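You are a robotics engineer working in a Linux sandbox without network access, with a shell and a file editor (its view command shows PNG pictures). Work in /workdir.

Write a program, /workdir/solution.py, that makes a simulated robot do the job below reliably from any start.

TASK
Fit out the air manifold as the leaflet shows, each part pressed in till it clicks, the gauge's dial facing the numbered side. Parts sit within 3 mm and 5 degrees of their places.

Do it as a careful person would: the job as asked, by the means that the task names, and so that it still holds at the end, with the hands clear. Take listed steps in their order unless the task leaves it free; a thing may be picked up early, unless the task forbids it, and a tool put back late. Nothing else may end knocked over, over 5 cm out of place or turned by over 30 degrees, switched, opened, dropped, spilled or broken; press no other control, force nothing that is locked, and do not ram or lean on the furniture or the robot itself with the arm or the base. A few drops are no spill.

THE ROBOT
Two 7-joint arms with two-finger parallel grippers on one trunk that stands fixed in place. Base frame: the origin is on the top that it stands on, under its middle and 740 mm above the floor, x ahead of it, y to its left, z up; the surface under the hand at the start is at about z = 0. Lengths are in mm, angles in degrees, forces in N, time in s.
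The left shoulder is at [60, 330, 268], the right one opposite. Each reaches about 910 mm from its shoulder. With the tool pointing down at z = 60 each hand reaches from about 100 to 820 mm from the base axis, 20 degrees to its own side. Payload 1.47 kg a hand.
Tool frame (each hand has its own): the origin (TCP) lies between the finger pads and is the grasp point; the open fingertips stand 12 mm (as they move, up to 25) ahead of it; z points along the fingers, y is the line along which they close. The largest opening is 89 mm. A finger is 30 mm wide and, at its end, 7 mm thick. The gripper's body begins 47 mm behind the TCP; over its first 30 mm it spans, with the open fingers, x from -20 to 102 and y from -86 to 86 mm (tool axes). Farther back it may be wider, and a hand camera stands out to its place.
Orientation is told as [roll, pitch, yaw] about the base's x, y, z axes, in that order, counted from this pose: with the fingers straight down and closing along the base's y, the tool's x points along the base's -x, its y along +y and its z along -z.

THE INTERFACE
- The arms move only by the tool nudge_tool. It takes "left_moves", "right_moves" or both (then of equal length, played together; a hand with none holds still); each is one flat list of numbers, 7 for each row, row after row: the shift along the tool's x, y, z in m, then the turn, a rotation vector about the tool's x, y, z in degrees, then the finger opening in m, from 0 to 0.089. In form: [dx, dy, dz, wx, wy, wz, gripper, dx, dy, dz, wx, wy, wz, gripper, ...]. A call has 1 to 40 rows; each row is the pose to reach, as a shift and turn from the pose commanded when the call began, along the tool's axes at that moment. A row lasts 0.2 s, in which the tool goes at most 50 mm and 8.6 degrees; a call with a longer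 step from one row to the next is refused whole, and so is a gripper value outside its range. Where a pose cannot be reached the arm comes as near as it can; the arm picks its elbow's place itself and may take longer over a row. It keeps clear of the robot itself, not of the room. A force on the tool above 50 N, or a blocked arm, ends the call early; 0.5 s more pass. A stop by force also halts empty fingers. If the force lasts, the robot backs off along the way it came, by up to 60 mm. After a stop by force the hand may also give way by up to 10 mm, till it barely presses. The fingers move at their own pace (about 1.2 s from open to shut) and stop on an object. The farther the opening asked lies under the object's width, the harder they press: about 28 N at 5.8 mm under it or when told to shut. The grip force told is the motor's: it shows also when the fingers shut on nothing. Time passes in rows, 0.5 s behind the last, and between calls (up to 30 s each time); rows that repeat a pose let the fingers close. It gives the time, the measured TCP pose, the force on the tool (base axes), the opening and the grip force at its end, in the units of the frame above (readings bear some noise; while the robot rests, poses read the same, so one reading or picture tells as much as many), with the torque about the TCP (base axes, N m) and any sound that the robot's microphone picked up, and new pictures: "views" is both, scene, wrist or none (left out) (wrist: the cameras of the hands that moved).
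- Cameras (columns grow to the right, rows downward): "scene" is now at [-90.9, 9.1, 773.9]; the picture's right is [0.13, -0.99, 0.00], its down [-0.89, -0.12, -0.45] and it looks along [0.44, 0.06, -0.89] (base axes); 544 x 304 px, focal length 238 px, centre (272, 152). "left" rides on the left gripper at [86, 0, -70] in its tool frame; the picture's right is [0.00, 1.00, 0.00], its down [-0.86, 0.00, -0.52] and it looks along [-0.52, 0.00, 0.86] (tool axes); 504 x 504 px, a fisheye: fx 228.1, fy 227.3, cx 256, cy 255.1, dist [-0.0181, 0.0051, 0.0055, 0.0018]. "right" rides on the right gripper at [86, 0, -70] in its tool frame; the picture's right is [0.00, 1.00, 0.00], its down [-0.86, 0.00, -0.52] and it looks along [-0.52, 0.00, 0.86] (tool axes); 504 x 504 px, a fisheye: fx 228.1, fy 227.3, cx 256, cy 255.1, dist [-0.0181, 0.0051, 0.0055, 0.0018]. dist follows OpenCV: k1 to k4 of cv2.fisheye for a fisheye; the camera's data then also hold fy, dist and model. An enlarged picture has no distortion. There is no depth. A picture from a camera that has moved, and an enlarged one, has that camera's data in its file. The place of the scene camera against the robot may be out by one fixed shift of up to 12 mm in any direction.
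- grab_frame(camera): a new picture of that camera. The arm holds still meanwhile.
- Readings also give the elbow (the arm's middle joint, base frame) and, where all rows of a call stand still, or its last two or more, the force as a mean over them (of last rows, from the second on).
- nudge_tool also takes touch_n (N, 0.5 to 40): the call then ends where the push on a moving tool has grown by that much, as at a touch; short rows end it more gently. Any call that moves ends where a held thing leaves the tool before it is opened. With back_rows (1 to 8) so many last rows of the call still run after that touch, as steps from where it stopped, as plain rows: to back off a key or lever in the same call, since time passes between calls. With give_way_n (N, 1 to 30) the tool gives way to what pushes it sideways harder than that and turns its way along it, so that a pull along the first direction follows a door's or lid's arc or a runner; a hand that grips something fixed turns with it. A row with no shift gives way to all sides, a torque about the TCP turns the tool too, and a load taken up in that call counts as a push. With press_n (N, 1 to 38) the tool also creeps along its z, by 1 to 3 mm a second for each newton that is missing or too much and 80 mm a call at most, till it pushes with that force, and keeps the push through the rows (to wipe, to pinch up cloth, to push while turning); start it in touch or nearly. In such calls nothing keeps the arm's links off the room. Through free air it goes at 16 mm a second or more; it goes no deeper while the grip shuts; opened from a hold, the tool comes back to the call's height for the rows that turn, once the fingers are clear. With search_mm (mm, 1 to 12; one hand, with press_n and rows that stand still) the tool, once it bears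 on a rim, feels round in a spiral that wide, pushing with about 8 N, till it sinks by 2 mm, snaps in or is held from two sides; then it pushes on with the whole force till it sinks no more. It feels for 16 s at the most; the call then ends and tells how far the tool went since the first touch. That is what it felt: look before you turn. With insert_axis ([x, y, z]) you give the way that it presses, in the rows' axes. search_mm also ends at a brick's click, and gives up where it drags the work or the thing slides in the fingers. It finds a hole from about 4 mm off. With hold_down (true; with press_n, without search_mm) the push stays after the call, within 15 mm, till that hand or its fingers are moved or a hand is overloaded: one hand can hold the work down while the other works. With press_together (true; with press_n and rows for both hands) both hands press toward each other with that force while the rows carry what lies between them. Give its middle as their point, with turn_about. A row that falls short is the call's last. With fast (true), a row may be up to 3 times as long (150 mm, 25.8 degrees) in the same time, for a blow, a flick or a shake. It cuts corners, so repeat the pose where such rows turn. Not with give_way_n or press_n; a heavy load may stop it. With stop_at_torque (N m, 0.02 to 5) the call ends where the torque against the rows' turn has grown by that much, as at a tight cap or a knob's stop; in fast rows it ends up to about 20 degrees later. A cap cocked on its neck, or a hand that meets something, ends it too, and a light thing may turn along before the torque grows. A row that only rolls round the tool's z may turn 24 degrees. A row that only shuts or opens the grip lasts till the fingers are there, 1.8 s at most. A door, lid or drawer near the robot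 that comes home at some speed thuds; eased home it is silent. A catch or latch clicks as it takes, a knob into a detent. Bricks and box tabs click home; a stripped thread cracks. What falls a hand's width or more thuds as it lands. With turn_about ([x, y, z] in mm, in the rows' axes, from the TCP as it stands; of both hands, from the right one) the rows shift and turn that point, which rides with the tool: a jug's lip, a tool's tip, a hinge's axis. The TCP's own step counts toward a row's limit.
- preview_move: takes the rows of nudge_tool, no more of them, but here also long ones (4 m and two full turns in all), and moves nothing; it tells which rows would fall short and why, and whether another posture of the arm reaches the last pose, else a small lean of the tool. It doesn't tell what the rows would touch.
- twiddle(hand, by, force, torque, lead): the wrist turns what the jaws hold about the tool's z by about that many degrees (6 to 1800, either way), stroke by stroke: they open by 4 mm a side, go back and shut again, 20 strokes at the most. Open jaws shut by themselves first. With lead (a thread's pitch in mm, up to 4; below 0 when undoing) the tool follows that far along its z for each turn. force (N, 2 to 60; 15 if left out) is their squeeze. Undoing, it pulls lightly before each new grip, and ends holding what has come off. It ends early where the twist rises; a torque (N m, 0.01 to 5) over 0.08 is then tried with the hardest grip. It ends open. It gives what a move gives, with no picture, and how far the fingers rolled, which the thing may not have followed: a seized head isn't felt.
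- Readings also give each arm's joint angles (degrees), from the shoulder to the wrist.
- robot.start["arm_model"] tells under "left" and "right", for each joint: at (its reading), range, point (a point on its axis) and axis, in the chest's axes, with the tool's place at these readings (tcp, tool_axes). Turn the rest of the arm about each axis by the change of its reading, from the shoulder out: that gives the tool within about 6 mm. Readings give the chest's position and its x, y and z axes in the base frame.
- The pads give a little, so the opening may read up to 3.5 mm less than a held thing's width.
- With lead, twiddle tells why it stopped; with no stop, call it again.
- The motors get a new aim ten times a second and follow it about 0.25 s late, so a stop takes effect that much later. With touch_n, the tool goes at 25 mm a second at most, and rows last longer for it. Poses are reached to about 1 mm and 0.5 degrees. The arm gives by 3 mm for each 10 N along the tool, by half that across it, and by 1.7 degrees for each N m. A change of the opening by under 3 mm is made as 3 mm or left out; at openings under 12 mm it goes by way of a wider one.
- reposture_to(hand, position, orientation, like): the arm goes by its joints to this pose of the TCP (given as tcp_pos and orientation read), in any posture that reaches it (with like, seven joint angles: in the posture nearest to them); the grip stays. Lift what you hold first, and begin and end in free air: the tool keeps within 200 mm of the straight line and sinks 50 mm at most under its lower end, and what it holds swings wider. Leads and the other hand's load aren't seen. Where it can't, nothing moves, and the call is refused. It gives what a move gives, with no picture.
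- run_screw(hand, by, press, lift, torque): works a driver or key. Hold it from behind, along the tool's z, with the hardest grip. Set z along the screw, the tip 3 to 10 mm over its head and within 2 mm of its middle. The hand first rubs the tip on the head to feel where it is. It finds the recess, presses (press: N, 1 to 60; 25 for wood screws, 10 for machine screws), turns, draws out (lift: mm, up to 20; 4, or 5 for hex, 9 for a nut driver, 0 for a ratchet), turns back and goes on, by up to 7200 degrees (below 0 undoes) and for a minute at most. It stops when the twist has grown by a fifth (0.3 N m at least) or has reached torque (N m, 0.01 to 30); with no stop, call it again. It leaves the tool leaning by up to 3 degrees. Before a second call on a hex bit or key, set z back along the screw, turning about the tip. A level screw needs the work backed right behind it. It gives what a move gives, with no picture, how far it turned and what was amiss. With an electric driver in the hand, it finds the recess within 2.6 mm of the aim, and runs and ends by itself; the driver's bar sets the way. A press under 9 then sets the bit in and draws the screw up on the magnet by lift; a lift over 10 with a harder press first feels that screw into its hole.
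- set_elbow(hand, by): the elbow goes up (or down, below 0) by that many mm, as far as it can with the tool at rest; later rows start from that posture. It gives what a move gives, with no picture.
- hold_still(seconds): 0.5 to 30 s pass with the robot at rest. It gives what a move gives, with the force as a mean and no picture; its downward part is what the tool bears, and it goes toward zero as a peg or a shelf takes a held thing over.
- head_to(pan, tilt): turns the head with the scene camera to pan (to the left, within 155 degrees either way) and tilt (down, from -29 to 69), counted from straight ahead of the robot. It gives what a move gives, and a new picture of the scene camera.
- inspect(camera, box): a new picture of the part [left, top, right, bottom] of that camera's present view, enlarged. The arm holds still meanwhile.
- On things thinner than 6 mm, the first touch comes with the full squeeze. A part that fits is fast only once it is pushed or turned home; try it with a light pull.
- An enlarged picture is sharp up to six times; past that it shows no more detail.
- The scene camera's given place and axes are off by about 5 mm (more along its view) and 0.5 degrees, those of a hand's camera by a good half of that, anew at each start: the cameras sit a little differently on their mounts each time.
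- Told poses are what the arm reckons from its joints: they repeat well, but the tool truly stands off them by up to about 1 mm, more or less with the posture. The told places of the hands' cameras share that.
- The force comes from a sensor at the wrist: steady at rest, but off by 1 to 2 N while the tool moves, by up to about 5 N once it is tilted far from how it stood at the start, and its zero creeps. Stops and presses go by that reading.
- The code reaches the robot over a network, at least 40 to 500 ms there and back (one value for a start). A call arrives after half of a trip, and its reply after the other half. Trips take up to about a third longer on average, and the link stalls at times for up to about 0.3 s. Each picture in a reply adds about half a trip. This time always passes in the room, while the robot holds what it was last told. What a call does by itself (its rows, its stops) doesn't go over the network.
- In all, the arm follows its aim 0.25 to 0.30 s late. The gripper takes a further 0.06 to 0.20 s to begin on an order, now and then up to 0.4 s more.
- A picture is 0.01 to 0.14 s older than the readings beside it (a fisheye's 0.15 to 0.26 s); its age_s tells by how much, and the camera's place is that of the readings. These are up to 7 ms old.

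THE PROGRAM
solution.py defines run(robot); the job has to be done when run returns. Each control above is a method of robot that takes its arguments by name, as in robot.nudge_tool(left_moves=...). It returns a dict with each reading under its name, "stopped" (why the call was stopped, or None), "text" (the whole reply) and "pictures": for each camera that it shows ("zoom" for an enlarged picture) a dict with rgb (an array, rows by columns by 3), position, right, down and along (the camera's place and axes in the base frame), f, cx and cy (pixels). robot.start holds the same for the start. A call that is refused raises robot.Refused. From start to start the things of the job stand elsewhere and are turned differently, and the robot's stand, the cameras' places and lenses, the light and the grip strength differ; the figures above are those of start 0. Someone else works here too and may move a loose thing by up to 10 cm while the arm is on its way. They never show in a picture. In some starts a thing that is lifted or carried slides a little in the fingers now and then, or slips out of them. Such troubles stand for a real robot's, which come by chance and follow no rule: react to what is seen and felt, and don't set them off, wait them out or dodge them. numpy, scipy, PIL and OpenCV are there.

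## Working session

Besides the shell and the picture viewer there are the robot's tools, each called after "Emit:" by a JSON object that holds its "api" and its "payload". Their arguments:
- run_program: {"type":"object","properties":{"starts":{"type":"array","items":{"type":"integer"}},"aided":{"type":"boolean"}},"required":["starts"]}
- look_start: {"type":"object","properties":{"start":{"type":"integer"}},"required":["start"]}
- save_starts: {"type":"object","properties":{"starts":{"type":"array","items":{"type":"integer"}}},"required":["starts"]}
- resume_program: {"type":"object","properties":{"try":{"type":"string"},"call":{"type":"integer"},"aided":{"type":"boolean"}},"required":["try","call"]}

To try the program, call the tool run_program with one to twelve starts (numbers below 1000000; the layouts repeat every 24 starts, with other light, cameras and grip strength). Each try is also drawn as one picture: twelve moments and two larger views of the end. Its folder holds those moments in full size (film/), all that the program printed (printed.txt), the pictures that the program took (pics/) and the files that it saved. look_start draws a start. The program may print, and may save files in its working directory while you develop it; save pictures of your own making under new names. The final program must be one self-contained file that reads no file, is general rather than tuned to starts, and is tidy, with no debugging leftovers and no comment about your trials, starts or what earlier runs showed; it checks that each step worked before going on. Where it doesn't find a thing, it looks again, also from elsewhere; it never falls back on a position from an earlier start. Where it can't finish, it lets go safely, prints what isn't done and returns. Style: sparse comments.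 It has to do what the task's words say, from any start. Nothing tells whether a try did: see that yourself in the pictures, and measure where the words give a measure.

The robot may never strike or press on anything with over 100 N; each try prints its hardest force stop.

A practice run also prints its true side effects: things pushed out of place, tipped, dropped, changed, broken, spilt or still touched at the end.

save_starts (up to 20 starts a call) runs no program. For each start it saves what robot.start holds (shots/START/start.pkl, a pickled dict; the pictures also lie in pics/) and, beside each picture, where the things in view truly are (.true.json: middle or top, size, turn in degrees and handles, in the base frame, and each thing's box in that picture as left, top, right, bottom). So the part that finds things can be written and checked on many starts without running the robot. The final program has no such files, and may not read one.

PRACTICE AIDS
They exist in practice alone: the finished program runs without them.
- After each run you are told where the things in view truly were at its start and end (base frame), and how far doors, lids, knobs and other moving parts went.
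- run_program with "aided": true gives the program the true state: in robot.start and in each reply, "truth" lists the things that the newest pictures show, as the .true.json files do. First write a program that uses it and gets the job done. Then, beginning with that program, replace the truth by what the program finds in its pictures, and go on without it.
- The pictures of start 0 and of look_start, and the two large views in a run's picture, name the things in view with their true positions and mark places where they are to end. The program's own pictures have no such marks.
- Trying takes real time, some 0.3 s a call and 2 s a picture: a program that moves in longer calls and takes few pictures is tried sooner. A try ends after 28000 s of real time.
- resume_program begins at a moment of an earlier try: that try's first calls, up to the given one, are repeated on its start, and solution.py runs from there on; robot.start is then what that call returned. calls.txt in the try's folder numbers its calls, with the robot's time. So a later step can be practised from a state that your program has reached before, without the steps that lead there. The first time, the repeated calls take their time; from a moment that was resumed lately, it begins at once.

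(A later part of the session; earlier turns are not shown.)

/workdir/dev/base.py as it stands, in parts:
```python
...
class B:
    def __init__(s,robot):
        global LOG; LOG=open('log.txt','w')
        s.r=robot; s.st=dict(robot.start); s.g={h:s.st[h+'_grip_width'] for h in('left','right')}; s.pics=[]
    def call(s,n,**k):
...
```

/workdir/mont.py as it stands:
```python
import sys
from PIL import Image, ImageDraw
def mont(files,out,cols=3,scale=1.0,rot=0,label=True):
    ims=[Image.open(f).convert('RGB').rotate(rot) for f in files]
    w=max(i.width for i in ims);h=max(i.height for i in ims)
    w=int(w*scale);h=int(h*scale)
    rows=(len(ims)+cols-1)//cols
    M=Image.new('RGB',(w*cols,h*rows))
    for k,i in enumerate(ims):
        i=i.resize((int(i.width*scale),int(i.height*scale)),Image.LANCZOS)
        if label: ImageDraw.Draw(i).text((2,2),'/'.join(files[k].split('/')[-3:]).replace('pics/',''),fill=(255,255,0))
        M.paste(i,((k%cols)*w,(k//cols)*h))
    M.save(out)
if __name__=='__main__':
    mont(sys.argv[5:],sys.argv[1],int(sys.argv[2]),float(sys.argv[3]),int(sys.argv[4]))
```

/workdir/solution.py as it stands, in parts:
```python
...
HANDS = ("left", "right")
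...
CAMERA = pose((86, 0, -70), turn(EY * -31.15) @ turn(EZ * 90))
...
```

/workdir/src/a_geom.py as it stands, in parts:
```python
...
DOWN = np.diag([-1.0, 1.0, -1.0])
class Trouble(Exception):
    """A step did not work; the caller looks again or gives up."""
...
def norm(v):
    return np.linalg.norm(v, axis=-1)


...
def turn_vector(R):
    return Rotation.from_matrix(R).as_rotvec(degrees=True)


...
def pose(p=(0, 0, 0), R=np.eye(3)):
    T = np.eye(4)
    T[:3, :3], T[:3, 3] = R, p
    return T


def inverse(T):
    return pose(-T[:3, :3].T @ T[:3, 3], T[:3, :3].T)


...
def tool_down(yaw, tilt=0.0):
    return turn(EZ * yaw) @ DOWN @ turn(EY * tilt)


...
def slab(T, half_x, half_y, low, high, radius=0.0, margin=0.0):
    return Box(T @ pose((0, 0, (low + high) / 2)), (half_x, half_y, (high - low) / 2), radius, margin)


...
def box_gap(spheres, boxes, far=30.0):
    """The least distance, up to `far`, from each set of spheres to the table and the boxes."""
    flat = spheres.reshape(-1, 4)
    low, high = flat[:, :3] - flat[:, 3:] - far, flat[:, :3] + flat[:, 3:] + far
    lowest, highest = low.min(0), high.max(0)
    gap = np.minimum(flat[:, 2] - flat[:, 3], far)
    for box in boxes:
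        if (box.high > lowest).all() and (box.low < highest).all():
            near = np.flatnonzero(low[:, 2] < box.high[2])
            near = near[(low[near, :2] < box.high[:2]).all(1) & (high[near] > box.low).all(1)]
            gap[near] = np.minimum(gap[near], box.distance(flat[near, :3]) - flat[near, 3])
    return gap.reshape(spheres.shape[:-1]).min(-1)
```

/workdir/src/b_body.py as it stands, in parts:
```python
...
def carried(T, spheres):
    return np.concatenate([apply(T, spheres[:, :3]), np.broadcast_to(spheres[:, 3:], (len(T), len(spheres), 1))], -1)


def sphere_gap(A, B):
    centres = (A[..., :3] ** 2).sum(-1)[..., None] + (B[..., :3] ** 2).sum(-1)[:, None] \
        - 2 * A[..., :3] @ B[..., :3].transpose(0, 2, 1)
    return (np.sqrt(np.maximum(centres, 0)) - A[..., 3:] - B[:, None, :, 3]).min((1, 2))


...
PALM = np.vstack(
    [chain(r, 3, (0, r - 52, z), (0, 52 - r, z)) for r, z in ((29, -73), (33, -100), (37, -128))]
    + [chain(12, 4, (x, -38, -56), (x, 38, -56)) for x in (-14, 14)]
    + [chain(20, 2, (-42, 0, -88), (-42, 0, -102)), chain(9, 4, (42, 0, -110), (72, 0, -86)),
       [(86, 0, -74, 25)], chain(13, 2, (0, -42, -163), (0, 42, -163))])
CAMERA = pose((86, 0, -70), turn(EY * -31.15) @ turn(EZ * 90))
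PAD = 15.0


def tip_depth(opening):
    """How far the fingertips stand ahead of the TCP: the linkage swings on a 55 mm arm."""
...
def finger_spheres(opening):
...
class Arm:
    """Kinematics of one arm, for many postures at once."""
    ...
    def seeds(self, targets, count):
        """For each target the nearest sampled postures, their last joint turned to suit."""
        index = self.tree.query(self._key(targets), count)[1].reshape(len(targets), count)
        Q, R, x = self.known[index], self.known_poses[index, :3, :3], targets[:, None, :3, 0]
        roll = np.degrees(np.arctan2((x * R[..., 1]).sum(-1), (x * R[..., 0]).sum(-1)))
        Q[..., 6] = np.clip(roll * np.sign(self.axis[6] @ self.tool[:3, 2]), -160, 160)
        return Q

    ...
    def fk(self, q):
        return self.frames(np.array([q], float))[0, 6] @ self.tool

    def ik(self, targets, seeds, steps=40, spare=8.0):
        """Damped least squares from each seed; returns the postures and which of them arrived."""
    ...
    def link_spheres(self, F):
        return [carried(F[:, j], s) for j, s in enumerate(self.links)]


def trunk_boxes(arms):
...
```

View /workdir/start0/pics/000_scene.png

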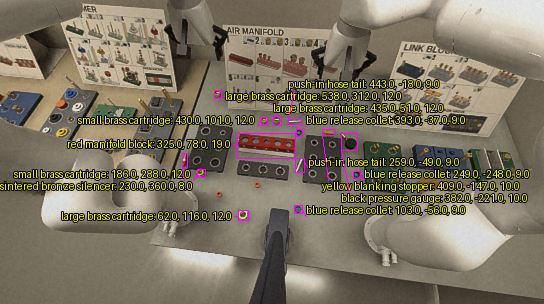

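```bash
cd /workdir; python3 - <<'E'
import json
t=json.load(open('shots/0/pics/000_scene.true.json'))
print(type(t))
for x in (t if isinstance(t,list) else t['things']): print(x)
E
ls shots/0/pics; python3 mont.py /tmp/a.png 3 1.0 0 $(for i in 0 1 2 3 4 5 6 7 8 9 10 11; do echo shots/$i/pics/000_scene.png; done)
```

```text
<class 'dict'>
{'name': 'red manifold block', 'centre': [325.0, 78.0, 19.0], 'size': [209.0, 72.0, 38.0], 'yaw': -90.0, 'tilt': 0, 'foot_top_z': [0.0, 38.0], 'box': [237, 133, 295, 158]}
{'name': 'large brass cartridge', 'centre': [62.0, 116.0, 12.0], 'size': [28.0, 28.0, 23.0], 'yaw': 179.0, 'tilt': 0, 'foot_top_z': [0.0, 23.0], 'box': [238, 210, 248, 220]}
{'name': 'blue release collet', 'centre': [103.0, -56.0, 9.0], 'size': [24.0, 24.0, 17.0], 'yaw': -129.0, 'tilt': 0, 'foot_top_z': [0.0, 17.0], 'box': [294, 205, 302, 213]}
{'name': 'large brass cartridge', 'centre': [435.0, 51.0, 12.0], 'size': [28.0, 28.0, 23.0], 'yaw': 80.0, 'tilt': 0, 'foot_top_z': [0.0, 23.0], 'box': [273, 116, 281, 125]}
{'name': 'blue release collet', 'centre': [249.0, -248.0, 9.0], 'size': [24.0, 24.0, 17.0], 'yaw': 31.0, 'tilt': 0, 'foot_top_z': [0.0, 17.0], 'box': [353, 171, 360, 178]}
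{'name': 'small brass cartridge', 'centre': [186.0, 288.0, 12.0], 'size': [24.0, 24.0, 23.0], 'yaw': 177.0, 'tilt': 0, 'foot_top_z': [0.0, 23.0], 'box': [197, 169, 205, 177]}
{'name': 'orange release collet', 'centre': [120.0, 207.0, 9.0], 'size': [19.0, 19.0, 17.0], 'yaw': -18.0, 'tilt': 0, 'foot_top_z': [0.0, 17.0]}
{'name': 'large brass cartridge', 'centre': [538.0, 312.0, 12.0], 'size': [28.0, 28.0, 23.0], 'yaw': -25.0, 'tilt': 0, 'foot_top_z': [0.0, 23.0], 'box': [214, 90, 221, 98]}
{'name': 'blue release collet', 'centre': [393.0, -37.0, 9.0], 'size': [24.0, 24.0, 17.0], 'yaw': 138.0, 'tilt': 0, 'foot_top_z': [0.0, 17.0], 'box': [296, 129, 302, 136]}
{'name': 'small brass cartridge', 'centre': [430.0, 101.0, 12.0], 'size': [24.0, 24.0, 23.0], 'yaw': -32.0, 'tilt': 0, 'foot_top_z': [0.0, 23.0], 'box': [261, 117, 267, 125]}
{'name': 'orange release collet', 'centre': [167.0, 86.0, 9.0], 'size': [19.0, 19.0, 17.0], 'yaw': 77.0, 'tilt': 0, 'foot_top_z': [0.0, 17.0]}
{'name': 'push-in hose tail', 'centre': [259.0, -49.0, 9.0], 'size': [18.0, 18.0, 51.0], 'yaw': -134.0, 'tilt': 96, 'foot_top_z': [-4.0, 22.0], 'box': [295, 158, 304, 172]}
{'name': 'push-in hose tail', 'centre': [443.0, -18.0, 9.0], 'size': [18.0, 18.0, 51.0], 'yaw': -12.0, 'tilt': 96, 'foot_top_z': [-4.0, 22.0], 'box': [288, 119, 301, 124]}
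{'name': 'yellow blanking stopper', 'centre': [409.0, -147.0, 10.0], 'size': [20.0, 20.0, 42.0], 'yaw': -91.0, 'tilt': 83, 'foot_top_z': [-3.0, 22.0], 'box': [322, 129, 334, 135]}
{'name': 'sintered bronze silencer', 'centre': [230.0, 360.0, 8.0], 'size': [18.0, 16.0, 49.0], 'yaw': -82.0, 'tilt': 90, 'foot_top_z': [0.0, 16.0], 'box': [182, 153, 187, 167]}
{'name': 'black pressure gauge', 'centre': [382.0, -221.0, 10.0], 'size': [39.0, 20.0, 74.0], 'yaw': -51.0, 'tilt': 90, 'foot_top_z': [0.0, 20.0], 'box': [341, 133, 357, 150]}
000_left.json
000_left.png
000_left.true.json
000_right.json
000_right.png
000_right.true.json
000_scene.json
000_scene.png
000_scene.true.json
```

View /tmp/a.png

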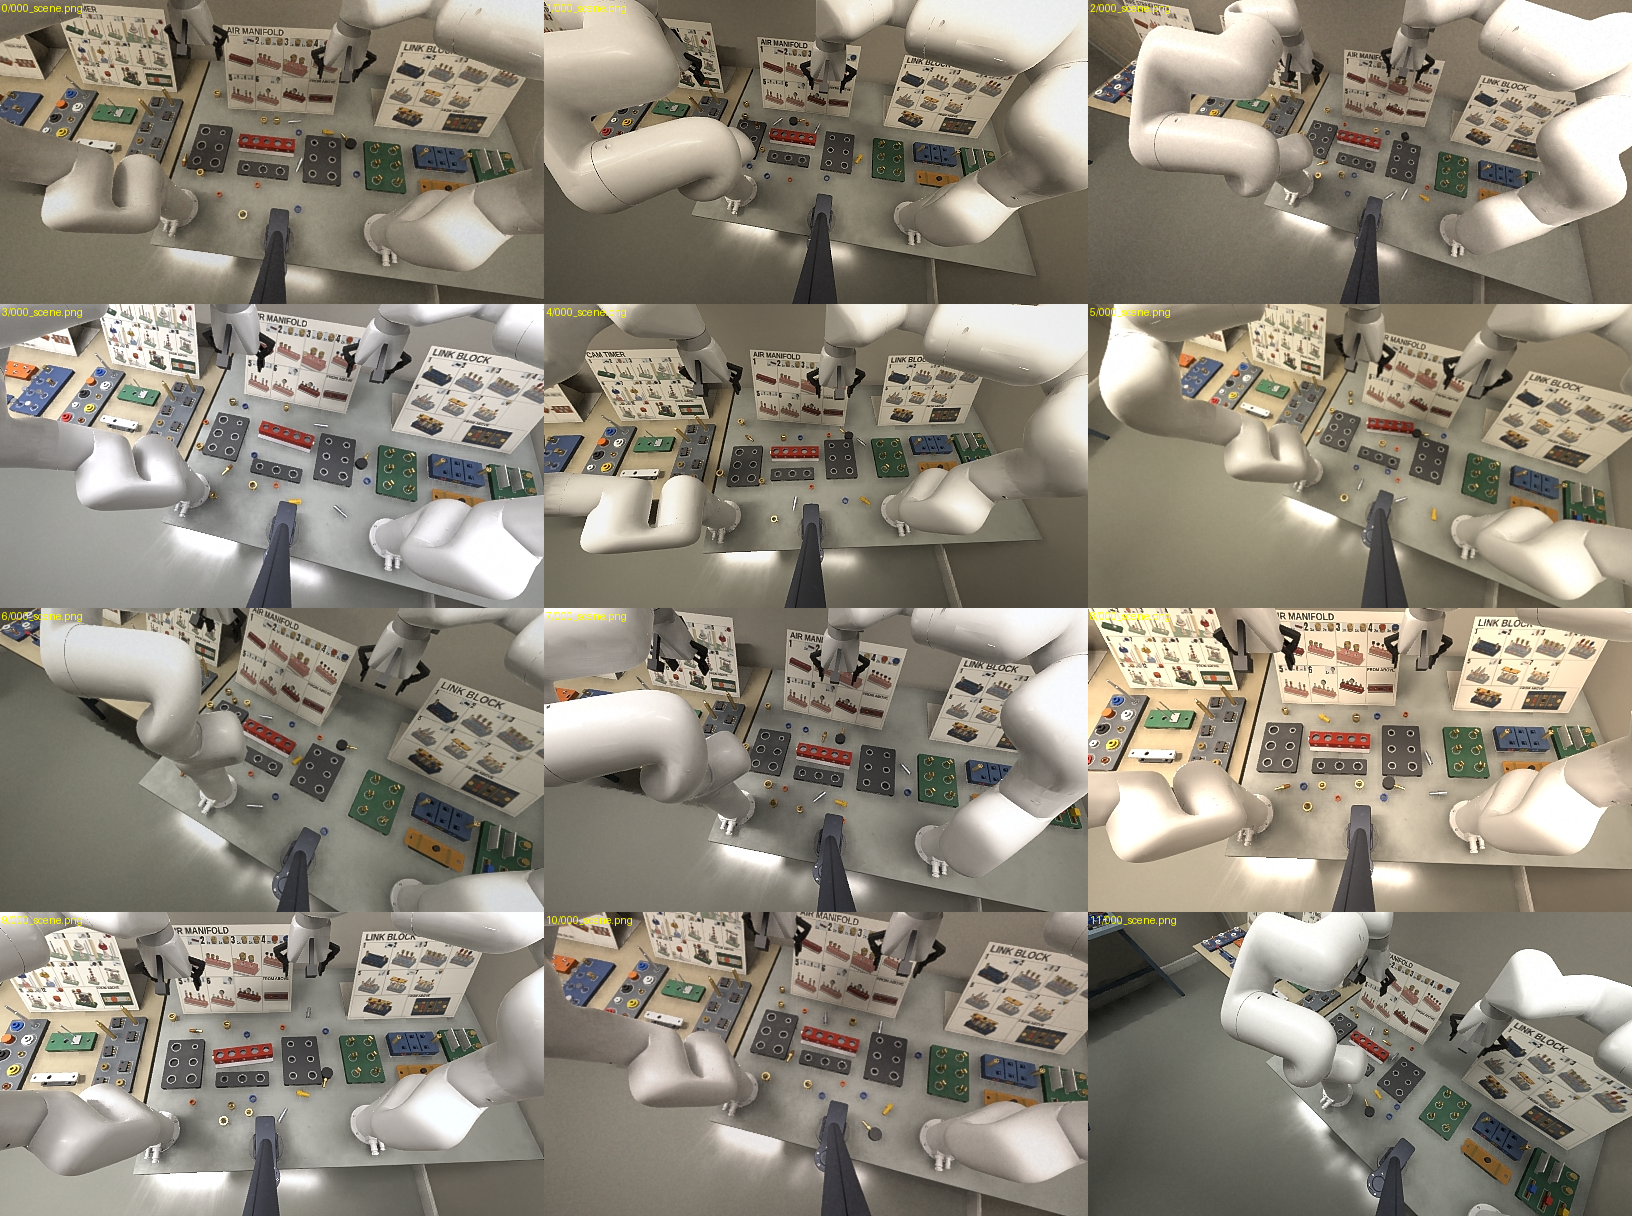

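```bash
cd /workdir; python3 - <<'E'
import pickle,numpy as np
for i in range(12):
    s=pickle.load(open(f'shots/{i}/start.pkl','rb'))
    print(i,s['left_tcp_pos'],s['left_orientation'],s['right_tcp_pos'],s['right_orientation'],s['head pan, tilt'],s['chest position'])
    print('   ',s['left_joint angles'],s['right_joint angles'], {k:(round(v['f']),v['rgb'].shape[:2]) for k,v in s['pictures'].items()})
print(s['arm_model']['left']['range'],s['arm_model']['right']['range'])
print({k:v for k,v in s['pictures']['left'].items() if k!='rgb'})
E
ls runs/011_start0 runs/011_start0/pics | head -30; head -5 runs/011_start0/calls.txt; df -h /workdir | tail -1
```

```text
0 [448.3, 272.4, 300.2] [0.0, 0.0, 0.0] [446.4, -122.9, 265.3] [0.0, 0.0, 0.0] [7.5, 63.4] [-0.1, 0.1, 268.0]
    [71.3, -29.6, -50.7, 121.1, -22.8, 79.5, -151.0] [42.0, -7.4, -13.1, 118.7, -1.8, 68.5, -150.3] {'scene': (238, (304, 544)), 'right': (228, (504, 504)), 'left': (228, (504, 504))}
1 [312.9, 481.0, 323.6] [0.0, 0.0, 0.0] [389.5, 46.3, 283.5] [0.0, -0.1, 0.0] [9.4, 63.5] [0.1, -0.0, 268.0]
    [-55.8, -38.5, 17.6, 133.0, 10.9, 84.3, 137.1] [44.2, 4.2, 4.8, 102.9, -0.4, 72.9, -130.9] {'scene': (193, (304, 544)), 'right': (228, (504, 504)), 'left': (228, (504, 504))}
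2 [388.4, 368.2, 282.7] [-0.1, 0.1, 0.0] [462.1, 18.3, 321.3] [-0.1, 0.1, 0.1] [16.7, 63.9] [0.1, -0.0, 268.3]
    [-39.9, -32.9, 26.5, 134.5, 14.5, 76.1, 159.2] [32.1, 10.9, 10.0, 88.4, -1.9, 81.0, -137.9] {'scene': (188, (304, 544)), 'right': (228, (504, 504)), 'left': (228, (504, 504))}
3 [341.1, 192.1, 336.9] [0.0, 0.0, 0.0] [442.1, -136.9, 273.4] [0.0, 0.0, 0.0] [13.5, 65.3] [0.0, 0.0, 268.1]
    [52.3, -34.5, -18.7, 128.2, -10.6, 85.0, -142.4] [59.2, -11.0, -30.0, 119.6, -5.8, 70.0, -148.4] {'scene': (232, (304, 544)), 'right': (228, (504, 504)), 'left': (228, (504, 504))}
4 [380.0, 263.8, 331.4] [0.2, 0.0, 0.0] [382.2, -86.5, 304.9] [0.0, 0.0, -0.2] [-1.9, 62.6] [-0.1, 0.1, 268.1]
    [81.5, -50.0, -44.1, 125.0, -32.5, 94.8, -133.4] [44.6, -14.7, -6.7, 119.4, -1.7, 75.2, -141.2] {'scene': (198, (304, 544)), 'right': (228, (504, 504)), 'left': (228, (504, 504))}
5 [342.2, 190.7, 346.8] [0.1, 0.0, 0.0] [377.6, -103.2, 335.9] [0.0, 0.0, 0.0] [20.7, 66.9] [-0.1, -0.1, 268.0]
    [52.2, -33.8, -18.4, 126.2, -10.2, 86.4, -142.6] [49.0, -17.6, -11.4, 116.7, -3.5, 80.5, -141.3] {'scene': (194, (304, 544)), 'right': (228, (504, 504)), 'left': (228, (504, 504))}
6 [411.5, 490.7, 315.3] [-0.1, 0.1, 0.0] [462.6, 19.4, 305.7] [0.0, 0.0, 0.0] [30.3, 62.5] [0.0, -0.1, 268.0]
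    [-43.1, -18.7, 15.8, 120.7, 5.1, 77.5, 150.7] [34.8, 10.8, 7.0, 91.0, -1.4, 78.3, -138.1] {'scene': (241, (304, 544)), 'right': (228, (504, 504)), 'left': (228, (504, 504))}
7 [371.7, 490.0, 304.2] [0.0, -0.1, 0.1] [458.8, 59.3, 257.8] [0.0, 0.0, 0.0] [11.1, 63.6] [0.0, -0.1, 267.9]
    [-48.8, -26.6, 17.5, 128.5, 8.0, 77.1, 145.2] [40.7, 16.1, 4.2, 91.6, -1.2, 72.3, -134.9] {'scene': (227, (304, 544)), 'right': (228, (504, 504)), 'left': (228, (504, 504))}
8 [328.9, 212.9, 353.0] [-0.1, -0.1, 0.0] [443.4, -133.0, 249.1] [0.0, 0.0, 0.0] [1.6, 65.7] [-0.2, -0.0, 268.0]
    [51.1, -38.4, -18.3, 127.8, -11.3, 89.1, -143.3] [52.3, -8.9, -23.8, 122.2, -3.9, 66.0, -149.6] {'scene': (250, (304, 544)), 'right': (228, (504, 504)), 'left': (228, (504, 504))}
9 [405.0, 223.5, 267.9] [0.0, 0.0, 0.0] [446.9, -120.3, 270.9] [-0.1, 0.0, 0.2] [-2.3, 64.7] [0.0, -0.1, 267.9]
    [36.9, -23.6, -17.0, 132.3, -7.1, 70.5, -156.4] [42.1, -7.2, -12.9, 117.5, -1.9, 69.6, -150.2] {'scene': (241, (304, 544)), 'right': (228, (504, 504)), 'left': (228, (504, 504))}
10 [390.8, 247.8, 313.6] [0.0, 0.0, 0.1] [387.3, -58.4, 318.6] [0.0, 0.0, 0.0] [13.6, 67.3] [0.0, 0.1, 268.1]
    [52.0, -31.9, -29.2, 128.0, -15.1, 80.8, -150.9] [35.6, -10.5, 3.7, 113.3, 0.7, 77.2, -140.9] {'scene': (236, (304, 544)), 'right': (228, (504, 504)), 'left': (228, (504, 504))}
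11 [365.4, 418.0, 312.9] [0.0, 0.0, 0.0] [389.1, 46.3, 277.5] [0.0, 0.0, 0.0] [43.3, 59.9] [0.0, 0.0, 268.0]
    [-34.8, -32.9, 14.2, 131.9, 7.8, 80.2, 155.8] [45.1, 4.3, 3.9, 103.7, -0.3, 72.0, -130.9] {'scene': (196, (304, 544)), 'right': (228, (504, 504)), 'left': (228, (504, 504))}
[[-175.0, 175.0], [-116.0, 118.0], [-175.0, 175.0], [-3.0, 181.0], [-175.0, 175.0], [-95.0, 178.0], [-175.0, 175.0]] [[-175.0, 175.0], [-116.0, 118.0], [-175.0, 175.0], [-3.0, 181.0], [-175.0, 175.0], [-95.0, 178.0], [-175.0, 175.0]]
{'position': array([279. , 418.8, 382.6]), 'right': array([-1.0e-04,  1.0e+00,  1.4e-03]), 'down': array([ 8.553e-01, -6.000e-04,  5.182e-01]), 'along': array([ 0.5182,  0.0013, -0.8553]), 'f': 228.1, 'cx': 256.0, 'cy': 255.1, 'fy': 227.3, 'dist': array([-0.0181,  0.0051,  0.0055,  0.0018]), 'model': 'fisheye', 'age_s': 0.199}
runs/011_start0:
calls.txt
film
film.png
log.txt
pics
pics.pkl
printed.txt
solution.py

runs/011_start0/pics:
000_left.json
000_left.png
000_right.json
000_right.png
000_scene.json
000_scene.png
001_scene.json
001_scene.png
011_zoom.json
011_zoom.png
013_zoom.json
013_zoom.png
016_zoom.json
016_zoom.png
020_zoom.json
020_zoom.png
022_zoom.json
022_zoom.png
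023_zoom.json
1 1.4 s head_to
2 3.6 s nudge_tool
3 6.5 s nudge_tool
4 13.6 s reposture_to
5 16.3 s reposture_to
/dev/vda        252G  1.5G   80G   2% /
```

```bash
cd /workdir; python3 - <<'E'
import re
s=open('src/a_geom.py').read()
s=s.replace('''    """The least distance, up to `far`, from each set of spheres to the table and the boxes."""''','''    """The least distance, up to `far`, from each set of spheres to the boxes."""''')
s=s.replace("gap = np.minimum(flat[:, 2] - flat[:, 3], far)","gap = np.full(len(flat), far)")
open('src/a_geom.py','w').write(s)
E
cat > src/e_hand.py <<'E'


# ---------------------------------------------------------------- moving one hand

class Hand:
    """One arm with its gripper and camera, kept clear of the room and of its partner."""

    def __init__(self, robot, name, room):
        self.robot, self.name, self.room = robot, name, room
        self.arm = Arm(robot.start["arm_model"][name], pose(robot.start["chest position"]))
        self.side = np.sign(self.arm.shoulder[1])
        self.partner = self.load = None
        self.correction = np.eye(4)
        self.random = np.random.default_rng(1)
        self._read(robot.start)
        self.aim, self.opening = self.T, min(self.width, 89.0)

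    def _read(self, reply):
        turned = Rotation.from_euler("xyz", reply[self.name + "_orientation"], degrees=True).as_matrix()
        self.T = pose(reply[self.name + "_tcp_pos"], turned @ DOWN)
        self.q = np.array(reply[self.name + "_joint angles"], float)
        self.width = reply[self.name + "_grip_width"]
        self.force = np.array(reply[self.name + "_force"], float)

    def call(self, control, **arguments):
        try:
            reply = getattr(self.robot, control)(**arguments)
        except self.robot.Refused as refusal:
            raise Trouble(f"{control} was refused: {refusal}") from None
        self._read(reply)
        self.partner._read(reply)
        return reply

    # Clearances

    def tool_spheres(self, opening=None):
        spheres = [PALM, finger_spheres(self.width if opening is None else opening)]
        return np.vstack(spheres + ([self.load.spheres()] if self.load else []))

    def body(self):
        """The spheres of the links and of the tool, where they are now."""
        links = self.arm.link_spheres(self.arm.frames(self.q[None]))
        return np.concatenate(links, 1), carried(self.T[None], self.tool_spheres())

    def arm_gap(self, Q):
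        """The least gap around the links; what the tool itself meets is judged elsewhere."""
        frames = self.arm.frames(Q)
        links = self.arm.link_spheres(frames)
        tool = carried(frames[:, 6] @ self.arm.tool, self.tool_spheres()[::2])
        inner, outer = np.concatenate(links[:4], 1), np.concatenate(links[2:], 1)
        partner_links, partner_tool = self.partner.body()
        return np.min([box_gap(outer, self.room.boxes() + [TABLE], 60.0),
                       sphere_gap(inner, tool),
                       sphere_gap(np.concatenate(links[:2], 1), np.concatenate(links[4:], 1)),
                       sphere_gap(outer, np.concatenate([partner_links, partner_tool[:, ::2]], 1)),
                       sphere_gap(tool, partner_links)], 0)

    def tool_gap(self, T):
        tool = carried(T, self.tool_spheres())
        return np.minimum(box_gap(tool, self.room.boxes() + [TABLE]), sphere_gap(tool, self.partner.body()[1]))

    def _slack(self, Q):
        return np.minimum(self.arm_gap(Q), self.tool_gap(self.arm.frames(Q)[:, 6] @ self.arm.tool)) - 18

    # Planning

    def postures(self, ways, costs, seeds=6):
        """Ranks postures from which the tool can follow one of the ways, each a few poses in a row."""
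        ways, first = np.asarray(ways), np.asarray(ways)[:, 0]
        starts = np.concatenate([self.arm.seeds(first, seeds), np.tile(self.q, (len(ways), 1, 1))], 1)
        index = np.repeat(np.arange(len(ways)), seeds + 1)
        begin = Q = starts.reshape(-1, 7)
        worst = np.zeros(len(Q))
        for step in range(ways.shape[1]):
            after, good = self.arm.ik(ways[index, step], Q)
            if step == 0:
                begin = after
            else:
                good &= np.abs(after - Q).max(1) < 40
            Q, begin, index, worst = after[good], begin[good], index[good], worst[good]
            if not len(Q):
                return []
            worst = np.maximum(worst, self._strain(Q))
        total = np.asarray(costs)[index] + worst + np.abs(begin - self.q).max(1) / 60
        return [Plan(total[i], index[i], begin[i]) for i in np.argsort(total) if np.isfinite(total[i])]

    def _strain(self, Q):
        gap = self.arm_gap(Q)
        spare = np.minimum(Q - self.arm.low, self.arm.high - Q)
        spare[:, 3] = np.minimum(spare[:, 3] + 8, Q[:, 3] - 20)
        strain = (np.maximum(0, 1 - spare / 30) ** 2).sum(1) * 12 + np.maximum(0, 1 - np.abs(Q[:, 5]) / 25) * 4
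        return np.where(gap > 10, strain + np.maximum(0, 1 - gap / 55) ** 2 * 14, np.inf)

    def _route(self, goal):
        """Lazy search for a chain of straight joint moves through postures drawn around the direct one."""
        nodes = np.array([self.q, goal])
        ends = np.minimum(self._slack(nodes) - 2, 0)

        def free(a, b):
            Q = np.linspace(nodes[a], nodes[b], int(np.abs(nodes[b] - nodes[a]).max() / 1.5) + 3)
            near = np.abs(Q[:, None] - nodes[:2]).max(-1) < 15
            need = (near * ends).min(1)
            return all((self._slack(Q[s]) >= need[s]).all() for s in (slice(2, None, 8), slice(None)))

        for spread in (0, 12, 25, 45, 70):
            if spread:
                share = self.random.choice([0, 0, 0.3, 0.5, 0.7, 1, 1], (200, 1))
                drawn = self.q + share * (goal - self.q) + self.random.normal(0, spread, (200, 7))
                drawn = np.clip(drawn, self.arm.low + 12, self.arm.high - 12)
                nodes = np.vstack([nodes[:2], nodes[2::3], drawn[self._slack(drawn) > 8]])
            apart = norm((nodes[:, None] - nodes) * (1, 1, 0.8, 0.8, 0.5, 0.5, 0.3)) + 10
            queue, came_from, tests = [(0.0, 0.0, 0, 0)], {}, 0
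            while queue and tests < 350 and 1 not in came_from:
                _, length, node, before = heapq.heappop(queue)
                if node in came_from:
                    continue
                tests += 1
                if node == 0 or free(before, node):
                    came_from[node] = before
                    for n in range(len(nodes)):
                        if n not in came_from:
                            further = length + apart[node, n]
                            heapq.heappush(queue, (further + 1.5 * apart[n, 1], further, n, node))
            if 1 in came_from:
                path = [1]
                while came_from[path[-1]]:
                    path.append(came_from[path[-1]])
                return nodes[path[::-1]]
        raise Trouble("no free way for the arm")

    # Moves

    def travel(self, goal):
        for corner in self._route(goal):
            legs = int(np.ceil((np.abs(corner - self.q) / (50, 40, 60, 50, 70, 70, 180)).max() + 1e-6))
            for q in np.linspace(self.q, corner, legs + 1)[1:]:
                T = self.arm.fk(q)
                angles = Rotation.from_matrix(T[:3, :3] @ DOWN).as_euler("xyz", degrees=True)
                reply = self.call("reposture_to", hand=self.name, position=T[:3, 3].tolist(),
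                                  orientation=angles.tolist(), like=q.tolist())
                self._arrive(T, reply)
                if reply["stopped"] or np.abs(self.q - q).max() > 30:
                    raise Trouble("the arm did not get where it was sent")

    def go(self, ways, costs, plans=None):
        """Travels to the first pose of the best way that the arm can follow; returns that way's index."""
        plans = self.postures(ways, costs) if plans is None else plans
        failed = []
        for plan in plans:
            if len(failed) < 5 and all(np.abs(plan.q - q).max() > 20 for q in failed):
                try:
                    self.travel(plan.q)
                    if len(ways[plan.way]) == 1 or self._can_follow(ways[plan.way][1:]):
                        return plan.way
                except Trouble:
                    pass
                failed.append(plan.q)
        raise Trouble(f"the {self.name} hand cannot get there")

    def _row(self, T):
        change = inverse(self.aim) @ T
        return np.r_[change[:3, 3] / 1000, turn_vector(change[:3, :3])]

    def _can_follow(self, poses):
        rows = [float(v) for T in poses for v in (*self._row(T), self.opening / 1000)]
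        return "fall short" not in self.call("preview_move", **{self.name + "_moves": rows})["text"]

    def _arrive(self, T, reply):
        self.aim = T if not reply["stopped"] and norm(T[:3, 3] - self.T[:3, 3]) < 2 else self.T

    def move(self, T, step=25.0, rest=1, **options):
        """One straight move of the tool; returns the reply."""
        row = self._row(T)
        count = int(max(1, np.ceil(norm(row[:3]) * 1000 / step), np.ceil(norm(row[3:]) / 6)))
        rows = [float(v) for i in range(1, count + rest + 1) for v in (*row * min(i / count, 1), self.opening / 1000)]
        reply = self.call("nudge_tool", **{self.name + "_moves": rows}, **options)
        self._arrive(T, reply)
        return reply

    def grip(self, opening):
        self.opening = float(np.clip(opening, 0, 89))
        self.move(self.aim, rest=2)

    def park(self):
        spots = [pose((x, self.side * y, 400), tool_down(self.side * yaw))
                 for x in (200, 260) for y in (470, 530) for yaw in (0, 45, 90, 135)]
        if min(norm(T[:3, 3] - self.T[:3, 3]) for T in spots) > 10:
            self.go([[T] for T in spots], np.zeros(len(spots)))
E
python3 - <<'E'
s=open('/workdir/src/b_body.py').read()
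s=s.replace("PAD = 15.0\n","PAD = 15.0\nTABLE = slab(pose(), 3000, 3000, -200, 0)\nPlan = namedtuple(\"Plan\", \"cost way q\")\n")
open('/workdir/src/b_body.py','w').write(s)
E
grep -n "preview" -A6 runs/00*/log.txt | head -30; python3 - <<'E'
import json
print(json.load(open('/workdir/runs/011_start0/pics/011_zoom.json')))
E
```

```text
{'position': [330.8, 330.8, 519.3], 'right': [0.167, -0.0707, -0.9834], 'down': [0.9099, -0.3732, 0.1814], 'along': [-0.3799, -0.9251, 0.002], 'f': 243.6, 'cx': 254.2, 'cy': 252.1, 'age_s': 0.232}
```

```bash
cd /workdir; cat > src/c_view.py <<'E'


# ---------------------------------------------------------------- pictures

class Camera:
    def __init__(self, T, data):
        self.T, self.eye = T, T[:3, 3]
        self.f = np.array([data["f"], data.get("fy", data["f"])])
        self.centre = np.array([data["cx"], data["cy"]]) - 0.5
        self.dist = data.get("dist")

    def project(self, points):
        p = (points - self.eye) @ self.T[:3, :3]
        if self.dist is None:
            return self.centre + self.f * p[..., :2] / np.maximum(p[..., 2:], 1e-3)
        off_axis = norm(p[..., :2])[..., None] + 1e-9
        a = np.arctan2(off_axis, p[..., 2:])
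        return self.centre + self.f * p[..., :2] / off_axis * a * np.polyval([*self.dist[::-1], 1], a * a)
E
cat > dev/rec.py <<'E'


import pickle, time, traceback
np.set_printoptions(precision=1, suppress=True, linewidth=200)
LOG = open("log.txt", "w")
def log(*a): print(*a, file=LOG, flush=True)
class Rec:
    def __init__(s, robot):
        s.r = robot; s.start = robot.start; s.Refused = robot.Refused; s.calls = []; s.tag = ""; s.f = open("rec.pkl", "wb"); s.n = 0
        pickle.dump(("start", {}, s.strip(robot.start), ""), s.f); s.last = dict(robot.start)
    def strip(s, r):
        r = dict(r); r["pictures"] = {c: {**{k: v for k, v in p.items() if k != "rgb"}, "png": cv2.imencode(".png", p["rgb"], [cv2.IMWRITE_PNG_COMPRESSION, 1])[1]} for c, p in r.get("pictures", {}).items()}
        return r
    def __getattr__(s, n):
        def f(**k):
            s.n += 1
            try: r = getattr(s.r, n)(**k)
            except s.r.Refused as e:
                log("REFUSED", s.n, n, str(e)[:200]); pickle.dump((n, k, str(e), s.tag), s.f); s.f.flush(); raise
            pickle.dump((n, k, s.strip(r), s.tag), s.f); s.f.flush(); s.last.update(r)
            if n == "reposture_to":
                d = np.array(r[k["hand"] + "_joint angles"]) - k["like"]
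                if np.abs(d).max() > 10: log("posture off", s.n, d, np.array(k["like"]))
            if r.get("stopped") and "touch" not in r["stopped"]: log("STOP", s.n, n, r["stopped"][:150])
            if "out of reach" in r["text"] or "fall short" in r["text"]: log("SHORT", s.n, n, [l[:200] for l in r["text"].split("\n") if "reach" in l or "short" in l])
            return r
        return f
E
cat > dev/load.py <<'E'
import pickle, cv2, numpy as np, glob, sys
np.set_printoptions(precision=2,suppress=True,linewidth=200)
def load(path):
    out=[]
    with open(path+'/rec.pkl','rb') as f:
        while True:
            try: out.append(pickle.load(f))
            except Exception: break
    return out
def dec(r):
    if isinstance(r,dict):
        for p in r['pictures'].values():
            if 'rgb' not in p: p['rgb']=cv2.imdecode(p['png'],cv2.IMREAD_UNCHANGED)
    return r
def src(g,extra=()):
    for f in sorted(glob.glob('/workdir/src/*.py'))+list(extra):
        exec(compile(open(f).read(),f,'exec'),g)
def sheet(ims,out,cols=4,size=None,labels=None):
    if size: ims=[cv2.resize(i,(int(i.shape[1]*size),int(i.shape[0]*size)),interpolation=cv2.INTER_AREA if size<1 else cv2.INTER_LINEAR) for i in ims]
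    h=max(i.shape[0] for i in ims); w=max(i.shape[1] for i in ims); rows=(len(ims)+cols-1)//cols
    M=np.zeros((rows*h,cols*w,3),np.uint8)
    for k,i in enumerate(ims):
        if i.ndim==2: i=np.dstack([i]*3)
        i=np.ascontiguousarray(i.astype(np.uint8))
        if labels: i=i.copy(); cv2.putText(i,str(labels[k]),(3,12),0,0.42,(255,255,0),1)
        M[k//cols*h:k//cols*h+i.shape[0],k%cols*w:k%cols*w+i.shape[1]]=i
    cv2.imwrite(out,M[...,::-1])
E
cat > dev/survey1.py <<'E'

FISH=dict(f=228.1,fy=227.3,cx=256,cy=255.1,dist=np.array([-0.0181,0.0051,0.0055,0.0018]))
class Room:
    fixed=[]
    def boxes(s): return list(s.fixed)
def look(hands,point,dist,yaws,tilts,half,rec,tag,only=None):
    ways,costs=[],[]
    for yaw in yaws:
        for tilt,c in tilts:
            R=tool_down(yaw,tilt); T=pose(point-R@(CAMERA[:3,3]+dist*CAMERA[:3,2]),R)
            eye=(T@CAMERA)[:3,3]; line=np.c_[np.linspace(eye,point,25),np.full(25,12.)]
            if box_gap(line[None],hands[0].room.trunk)[0]>0: ways.append([T]);costs.append(c)
    ways=np.array(ways);costs=np.array(costs)
    order=sorted(hands,key=lambda h:norm(h.arm.shoulder[:2]-point[:2])-(100 if h is only else 0)) if not isinstance(only,list) else only
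    for h in order:
        try:
            h.partner.park()
            ok=h.tool_gap(ways[:,0])>15
            if not ok.any(): continue
            h.go(ways[ok],costs[ok])
        except Trouble as e:
            log(tag,h.name,e); continue
        rec.tag=tag+'@'+h.name
        if half>100: h.call('grab_frame',camera=h.name)
        h.call('inspect',camera=h.name,box=[256-half,255-half,256+half,255+half]); return h
    log('FAILED',tag)
def run(robot):
    rec=Rec(robot); room=Room(); hands=[Hand(rec,n,room) for n in HANDS]
    hands[0].partner,hands[1].partner=hands[1],hands[0]
    room.trunk=trunk_boxes({h.name:h.arm for h in hands})
    room.fixed=room.trunk+[slab(pose((600,0,0)),600,1500,0,110),slab(pose((1000,0,0)),470,1500,0,215),slab(pose((1200,0,0)),550,1500,0,2000)]
    rec.head_to(pan=0,tilt=62)
    t=time.time()
    for h in hands: h.park()
    log('parked',time.time()-t,rec.last['time'],hands[0].q,hands[1].q)
    rec.tag='scene'; rec.grab_frame(camera='scene')
    truth={}
    for x in robot.start['truth']: truth[(x['name'],tuple(x['centre']))]=x
    block=np.array([x for x in truth.values() if 'block' in x['name']][0]['centre'])
    last=None
    for x,dy in ((130,-250),(390,-250),(390,0),(130,0),(130,250),(390,250)):
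        last=look(hands,np.array([x,block[1]+dy,0.]),350,range(-180,180,30),((31,0),(15,1.5),(0,4)),140,rec,'survey',last)
    log('survey',time.time()-t,rec.last['time'])
    for h in hands:
        for yaw in (-90,0,90,180):
            look(hands,np.array([block[0],block[1],38.]),230,(yaw-15,yaw,yaw+15),((0,0),(15,1),(-15,2)),105,rec,'calib',[h])
    log('calib',time.time()-t,rec.last['time'])
    for x in sorted(truth.values(),key=lambda x:x['centre'][1]):
        if 'block' not in x['name']:
            last=look(hands,np.array(x['centre']),265,range(-180,180,30),((0,0),(15,1),(31,2)),42,rec,'part '+x['name']+str(x['centre']),last)
    log('parts',time.time()-t,rec.last['time'])
E
cat src/*.py dev/rec.py dev/survey1.py > solution.py
```

```text
(no output)
```

Emit:
{"api": "run_program", "payload": {"starts": [0], "aided": true}}

```text
start 0: the program crashed; ended at 11 s after 6 calls; force stops 0; side effects: none; picture: runs/012_start0/film.png
truly, at the start (base frame, mm): red manifold block middle [325.0, 78.0, 19.0], turned -90.0 degrees; large brass cartridge middle [62.0, 116.0, 12.0], turned 179.0 degrees; blue release collet middle [103.0, -56.0, 9.0], turned -129.0 degrees; large brass cartridge middle [435.0, 51.0, 12.0], turned 80.0 degrees; blue release collet middle [249.0, -248.0, 9.0], turned 31.0 degrees; small brass cartridge middle [186.0, 288.0, 12.0], turned 177.0 degrees; orange release collet middle [120.0, 207.0, 9.0], turned -18.0 degrees; large brass cartridge middle [538.0, 312.0, 12.0], turned -25.0 degrees; blue release collet middle [393.0, -37.0, 9.0], turned 138.0 degrees; small brass cartridge middle [430.0, 101.0, 12.0], turned -32.0 degrees; orange release collet middle [167.0, 86.0, 9.0], turned 77.0 degrees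; push-in hose tail middle [259.0, -49.0, 9.0], turned -134.0 degrees; push-in hose tail middle [443.0, -18.0, 9.0], turned -12.0 degrees; yellow blanking stopper middle [409.0, -147.0, 10.0], turned -91.0 degrees; sintered bronze silencer middle [230.0, 360.0, 8.0], turned -82.0 degrees; black pressure gauge middle [382.0, -221.0, 10.0], turned -51.0 degrees
truly, at the end (base frame, mm): red manifold block middle [325.0, 78.0, 19.0], turned -90.0 degrees; large brass cartridge middle [62.0, 116.0, 12.0], turned 179.0 degrees; blue release collet middle [103.0, -56.0, 9.0], turned -129.0 degrees; large brass cartridge middle [435.0, 51.0, 12.0], turned 80.0 degrees; blue release collet middle [249.0, -248.0, 9.0], turned 31.0 degrees; small brass cartridge middle [186.0, 288.0, 12.0], turned 177.0 degrees; orange release collet middle [120.0, 207.0, 9.0], turned -18.0 degrees; large brass cartridge middle [538.0, 312.0, 12.0], turned -25.0 degrees; blue release collet middle [393.0, -37.0, 9.0], turned 138.0 degrees; small brass cartridge middle [430.0, 101.0, 12.0], turned -32.0 degrees; orange release collet middle [167.0, 86.0, 9.0], turned 77.0 degrees; push-in hose tail middle [259.0, -49.0, 9.0], turned -134.0 degrees; push-in hose tail middle [443.0, -18.0, 9.0], turned -12.0 degrees; yellow blanking stopper middle [409.0, -147.0, 10.0], turned -91.0 degrees; sintered bronze silencer middle [230.0, 360.0, 8.0], turned -82.0 degrees; black pressure gauge middle [382.0, -221.0, 10.0], turned -51.0 degrees
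Traceback (most recent call last):
  File "solution.py", line 546, in run
    last=look(hands,np.array([x,block[1]+dy,0.]),350,range(-180,180,30),((31,0),(15,1.5),(0,4)),140,rec,'survey',last)
  File "solution.py", line 528, in look
    if half>100: h.call('grab_frame',camera=h.name)
                 ~~~~~~^^^^^^^^^^^^^^^^^^^^^^^^^^^^
  File "solution.py", line 319, in call
    self._read(reply)
    ~~~~~~~~~~^^^^^^^
  File "solution.py", line 308, in _read
    turned = Rotation.from_euler("xyz", reply[self.name + "_orientation"], degrees=True).as_matrix()
                                        ~~~~~^^^^^^^^^^^^^^^^^^^^^^^^^^^^
KeyError: 'right_orientation'
```

```bash
cd /workdir; python3 - <<'E'
s=open('src/e_hand.py').read()
s=s.replace('''        self._read(reply)
        self.partner._read(reply)
''','''        for hand in (self, self.partner):
            if hand.name + "_orientation" in reply:
                hand._read(reply)
''')
open('src/e_hand.py','w').write(s)
E
cat src/*.py dev/rec.py dev/survey1.py > solution.py
```

```text
(no output)
```

Emit:
{"api": "run_program", "payload": {"starts": [0], "aided": true}}

```text
start 0: the program crashed; ended at 24 s after 18 calls; force stops 0; side effects: none; picture: runs/013_start0/film.png
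truly, at the start (base frame, mm): red manifold block middle [325.0, 78.0, 19.0], turned -90.0 degrees; large brass cartridge middle [62.0, 116.0, 12.0], turned 179.0 degrees; blue release collet middle [103.0, -56.0, 9.0], turned -129.0 degrees; large brass cartridge middle [435.0, 51.0, 12.0], turned 80.0 degrees; blue release collet middle [249.0, -248.0, 9.0], turned 31.0 degrees; small brass cartridge middle [186.0, 288.0, 12.0], turned 177.0 degrees; orange release collet middle [120.0, 207.0, 9.0], turned -18.0 degrees; large brass cartridge middle [538.0, 312.0, 12.0], turned -25.0 degrees; blue release collet middle [393.0, -37.0, 9.0], turned 138.0 degrees; small brass cartridge middle [430.0, 101.0, 12.0], turned -32.0 degrees; orange release collet middle [167.0, 86.0, 9.0], turned 77.0 degrees; push-in hose tail middle [259.0, -49.0, 9.0], turned -134.0 degrees; push-in hose tail middle [443.0, -18.0, 9.0], turned -12.0 degrees; yellow blanking stopper middle [409.0, -147.0, 10.0], turned -91.0 degrees; sintered bronze silencer middle [230.0, 360.0, 8.0], turned -82.0 degrees; black pressure gauge middle [382.0, -221.0, 10.0], turned -51.0 degrees
truly, at the end (base frame, mm): red manifold block middle [325.0, 78.0, 19.0], turned -90.0 degrees; large brass cartridge middle [62.0, 116.0, 12.0], turned 179.0 degrees; blue release collet middle [103.0, -56.0, 9.0], turned -129.0 degrees; large brass cartridge middle [435.0, 51.0, 12.0], turned 80.0 degrees; blue release collet middle [249.0, -248.0, 9.0], turned 31.0 degrees; small brass cartridge middle [186.0, 288.0, 12.0], turned 177.0 degrees; orange release collet middle [120.0, 207.0, 9.0], turned -18.0 degrees; large brass cartridge middle [538.0, 312.0, 12.0], turned -25.0 degrees; blue release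 collet middle [393.0, -37.0, 9.0], turned 138.0 degrees; small brass cartridge middle [430.0, 101.0, 12.0], turned -32.0 degrees; orange release collet middle [167.0, 86.0, 9.0], turned 77.0 degrees; push-in hose tail middle [259.0, -49.0, 9.0], turned -134.0 degrees; push-in hose tail middle [443.0, -18.0, 9.0], turned -12.0 degrees; yellow blanking stopper middle [409.0, -147.0, 10.0], turned -91.0 degrees; sintered bronze silencer middle [230.0, 360.0, 8.0], turned -82.0 degrees; black pressure gauge middle [382.0, -221.0, 10.0], turned -51.0 degrees
Traceback (most recent call last):
  File "solution.py", line 547, in run
    last=look(hands,np.array([x,block[1]+dy,0.]),350,range(-180,180,30),((31,0),(15,1.5),(0,4)),140,rec,'survey',last)
  File "solution.py", line 523, in look
    ok=h.tool_gap(ways[:,0])>15
                  ~~~~^^^^^
IndexError: too many indices for array: array is 1-dimensional, but 2 were indexed
```

```bash
cd /workdir; R=$(ls -d runs/*|tail -1); cat $R/log.txt; cut -d' ' -f4 $R/calls.txt | sort | uniq -c
```

```text
parked 3.850649356842041 6.2 [  37.   -59.9  -30.7  121.1  -28.3  112.2 -126. ] [   9.5  -45.7  -30.1  118.7  -21.5  101.8 -107.4]
      5 grab_frame
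      1 head_to
      4 inspect
      8 reposture_to
```

```bash
cd /workdir; sed -i 's/np.linspace(eye,point,25),np.full(25,12.)/np.linspace(eye,point+(0,0,15),25),np.full(25,8.)/; s/    ways=np.array(ways);costs/    if not ways: return log("NOWAY",tag)\n    ways=np.array(ways);costs/; s/((130,-250),(390,-250),(390,0),(130,0),(130,250),(390,250))/((150,-250),(390,-250),(390,0),(150,0),(150,250),(390,250))/' dev/survey1.py; cat src/*.py dev/rec.py dev/survey1.py > solution.py
```

```text
(no output)
```

Emit:
{"api": "run_program", "payload": {"starts": [0], "aided": true}}

```text
start 0: the program ran to its end; ended at 152 s after 96 calls; force stops 0; side effects: none; picture: runs/014_start0/film.png
truly, at the start (base frame, mm): red manifold block middle [325.0, 78.0, 19.0], turned -90.0 degrees; large brass cartridge middle [62.0, 116.0, 12.0], turned 179.0 degrees; blue release collet middle [103.0, -56.0, 9.0], turned -129.0 degrees; large brass cartridge middle [435.0, 51.0, 12.0], turned 80.0 degrees; blue release collet middle [249.0, -248.0, 9.0], turned 31.0 degrees; small brass cartridge middle [186.0, 288.0, 12.0], turned 177.0 degrees; orange release collet middle [120.0, 207.0, 9.0], turned -18.0 degrees; large brass cartridge middle [538.0, 312.0, 12.0], turned -25.0 degrees; blue release collet middle [393.0, -37.0, 9.0], turned 138.0 degrees; small brass cartridge middle [430.0, 101.0, 12.0], turned -32.0 degrees; orange release collet middle [167.0, 86.0, 9.0], turned 77.0 degrees; push-in hose tail middle [259.0, -49.0, 9.0], turned -134.0 degrees; push-in hose tail middle [443.0, -18.0, 9.0], turned -12.0 degrees; yellow blanking stopper middle [409.0, -147.0, 10.0], turned -91.0 degrees; sintered bronze silencer middle [230.0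, 360.0, 8.0], turned -82.0 degrees; black pressure gauge middle [382.0, -221.0, 10.0], turned -51.0 degrees
truly, at the end (base frame, mm): red manifold block middle [325.0, 78.0, 19.0], turned -90.0 degrees; large brass cartridge middle [62.0, 116.0, 12.0], turned 179.0 degrees; blue release collet middle [103.0, -56.0, 9.0], turned -129.0 degrees; large brass cartridge middle [435.0, 51.0, 12.0], turned 80.0 degrees; blue release collet middle [249.0, -248.0, 9.0], turned 31.0 degrees; small brass cartridge middle [186.0, 288.0, 12.0], turned 177.0 degrees; orange release collet middle [120.0, 207.0, 9.0], turned -18.0 degrees; large brass cartridge middle [538.0, 312.0, 12.0], turned -25.0 degrees; blue release collet middle [393.0, -37.0, 9.0], turned 138.0 degrees; small brass cartridge middle [430.0, 101.0, 12.0], turned -32.0 degrees; orange release collet middle [167.0, 86.0, 9.0], turned 77.0 degrees; push-in hose tail middle [259.0, -49.0, 9.0], turned -134.0 degrees; push-in hose tail middle [443.0, -18.0, 9.0], turned -12.0 degrees; yellow blanking stopper middle [409.0, -147.0, 10.0], turned -91.0 degrees; sintered bronze silencer middle [230.0, 360.0, 8.0], turned -82.0 degrees; black pressure gauge middle [382.0, -221.0, 10.0], turned -51.0 degrees
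```

```bash
cd /workdir; R=$(ls -d runs/*|tail -1); cat $R/log.txt; cut -d' ' -f4 $R/calls.txt | sort | uniq -c
```

```text
parked 4.360389709472656 7.0 [  37.   -60.   -30.5  121.2  -28.4  112.2 -125.9] [   9.5  -45.3  -30.1  118.5  -21.3  101.8 -107.3]
survey 43.576921701431274 33.7
calib 113.91173148155212 89.4
parts 185.73076033592224 151.3
     15 grab_frame
      1 head_to
     29 inspect
     51 reposture_to
```

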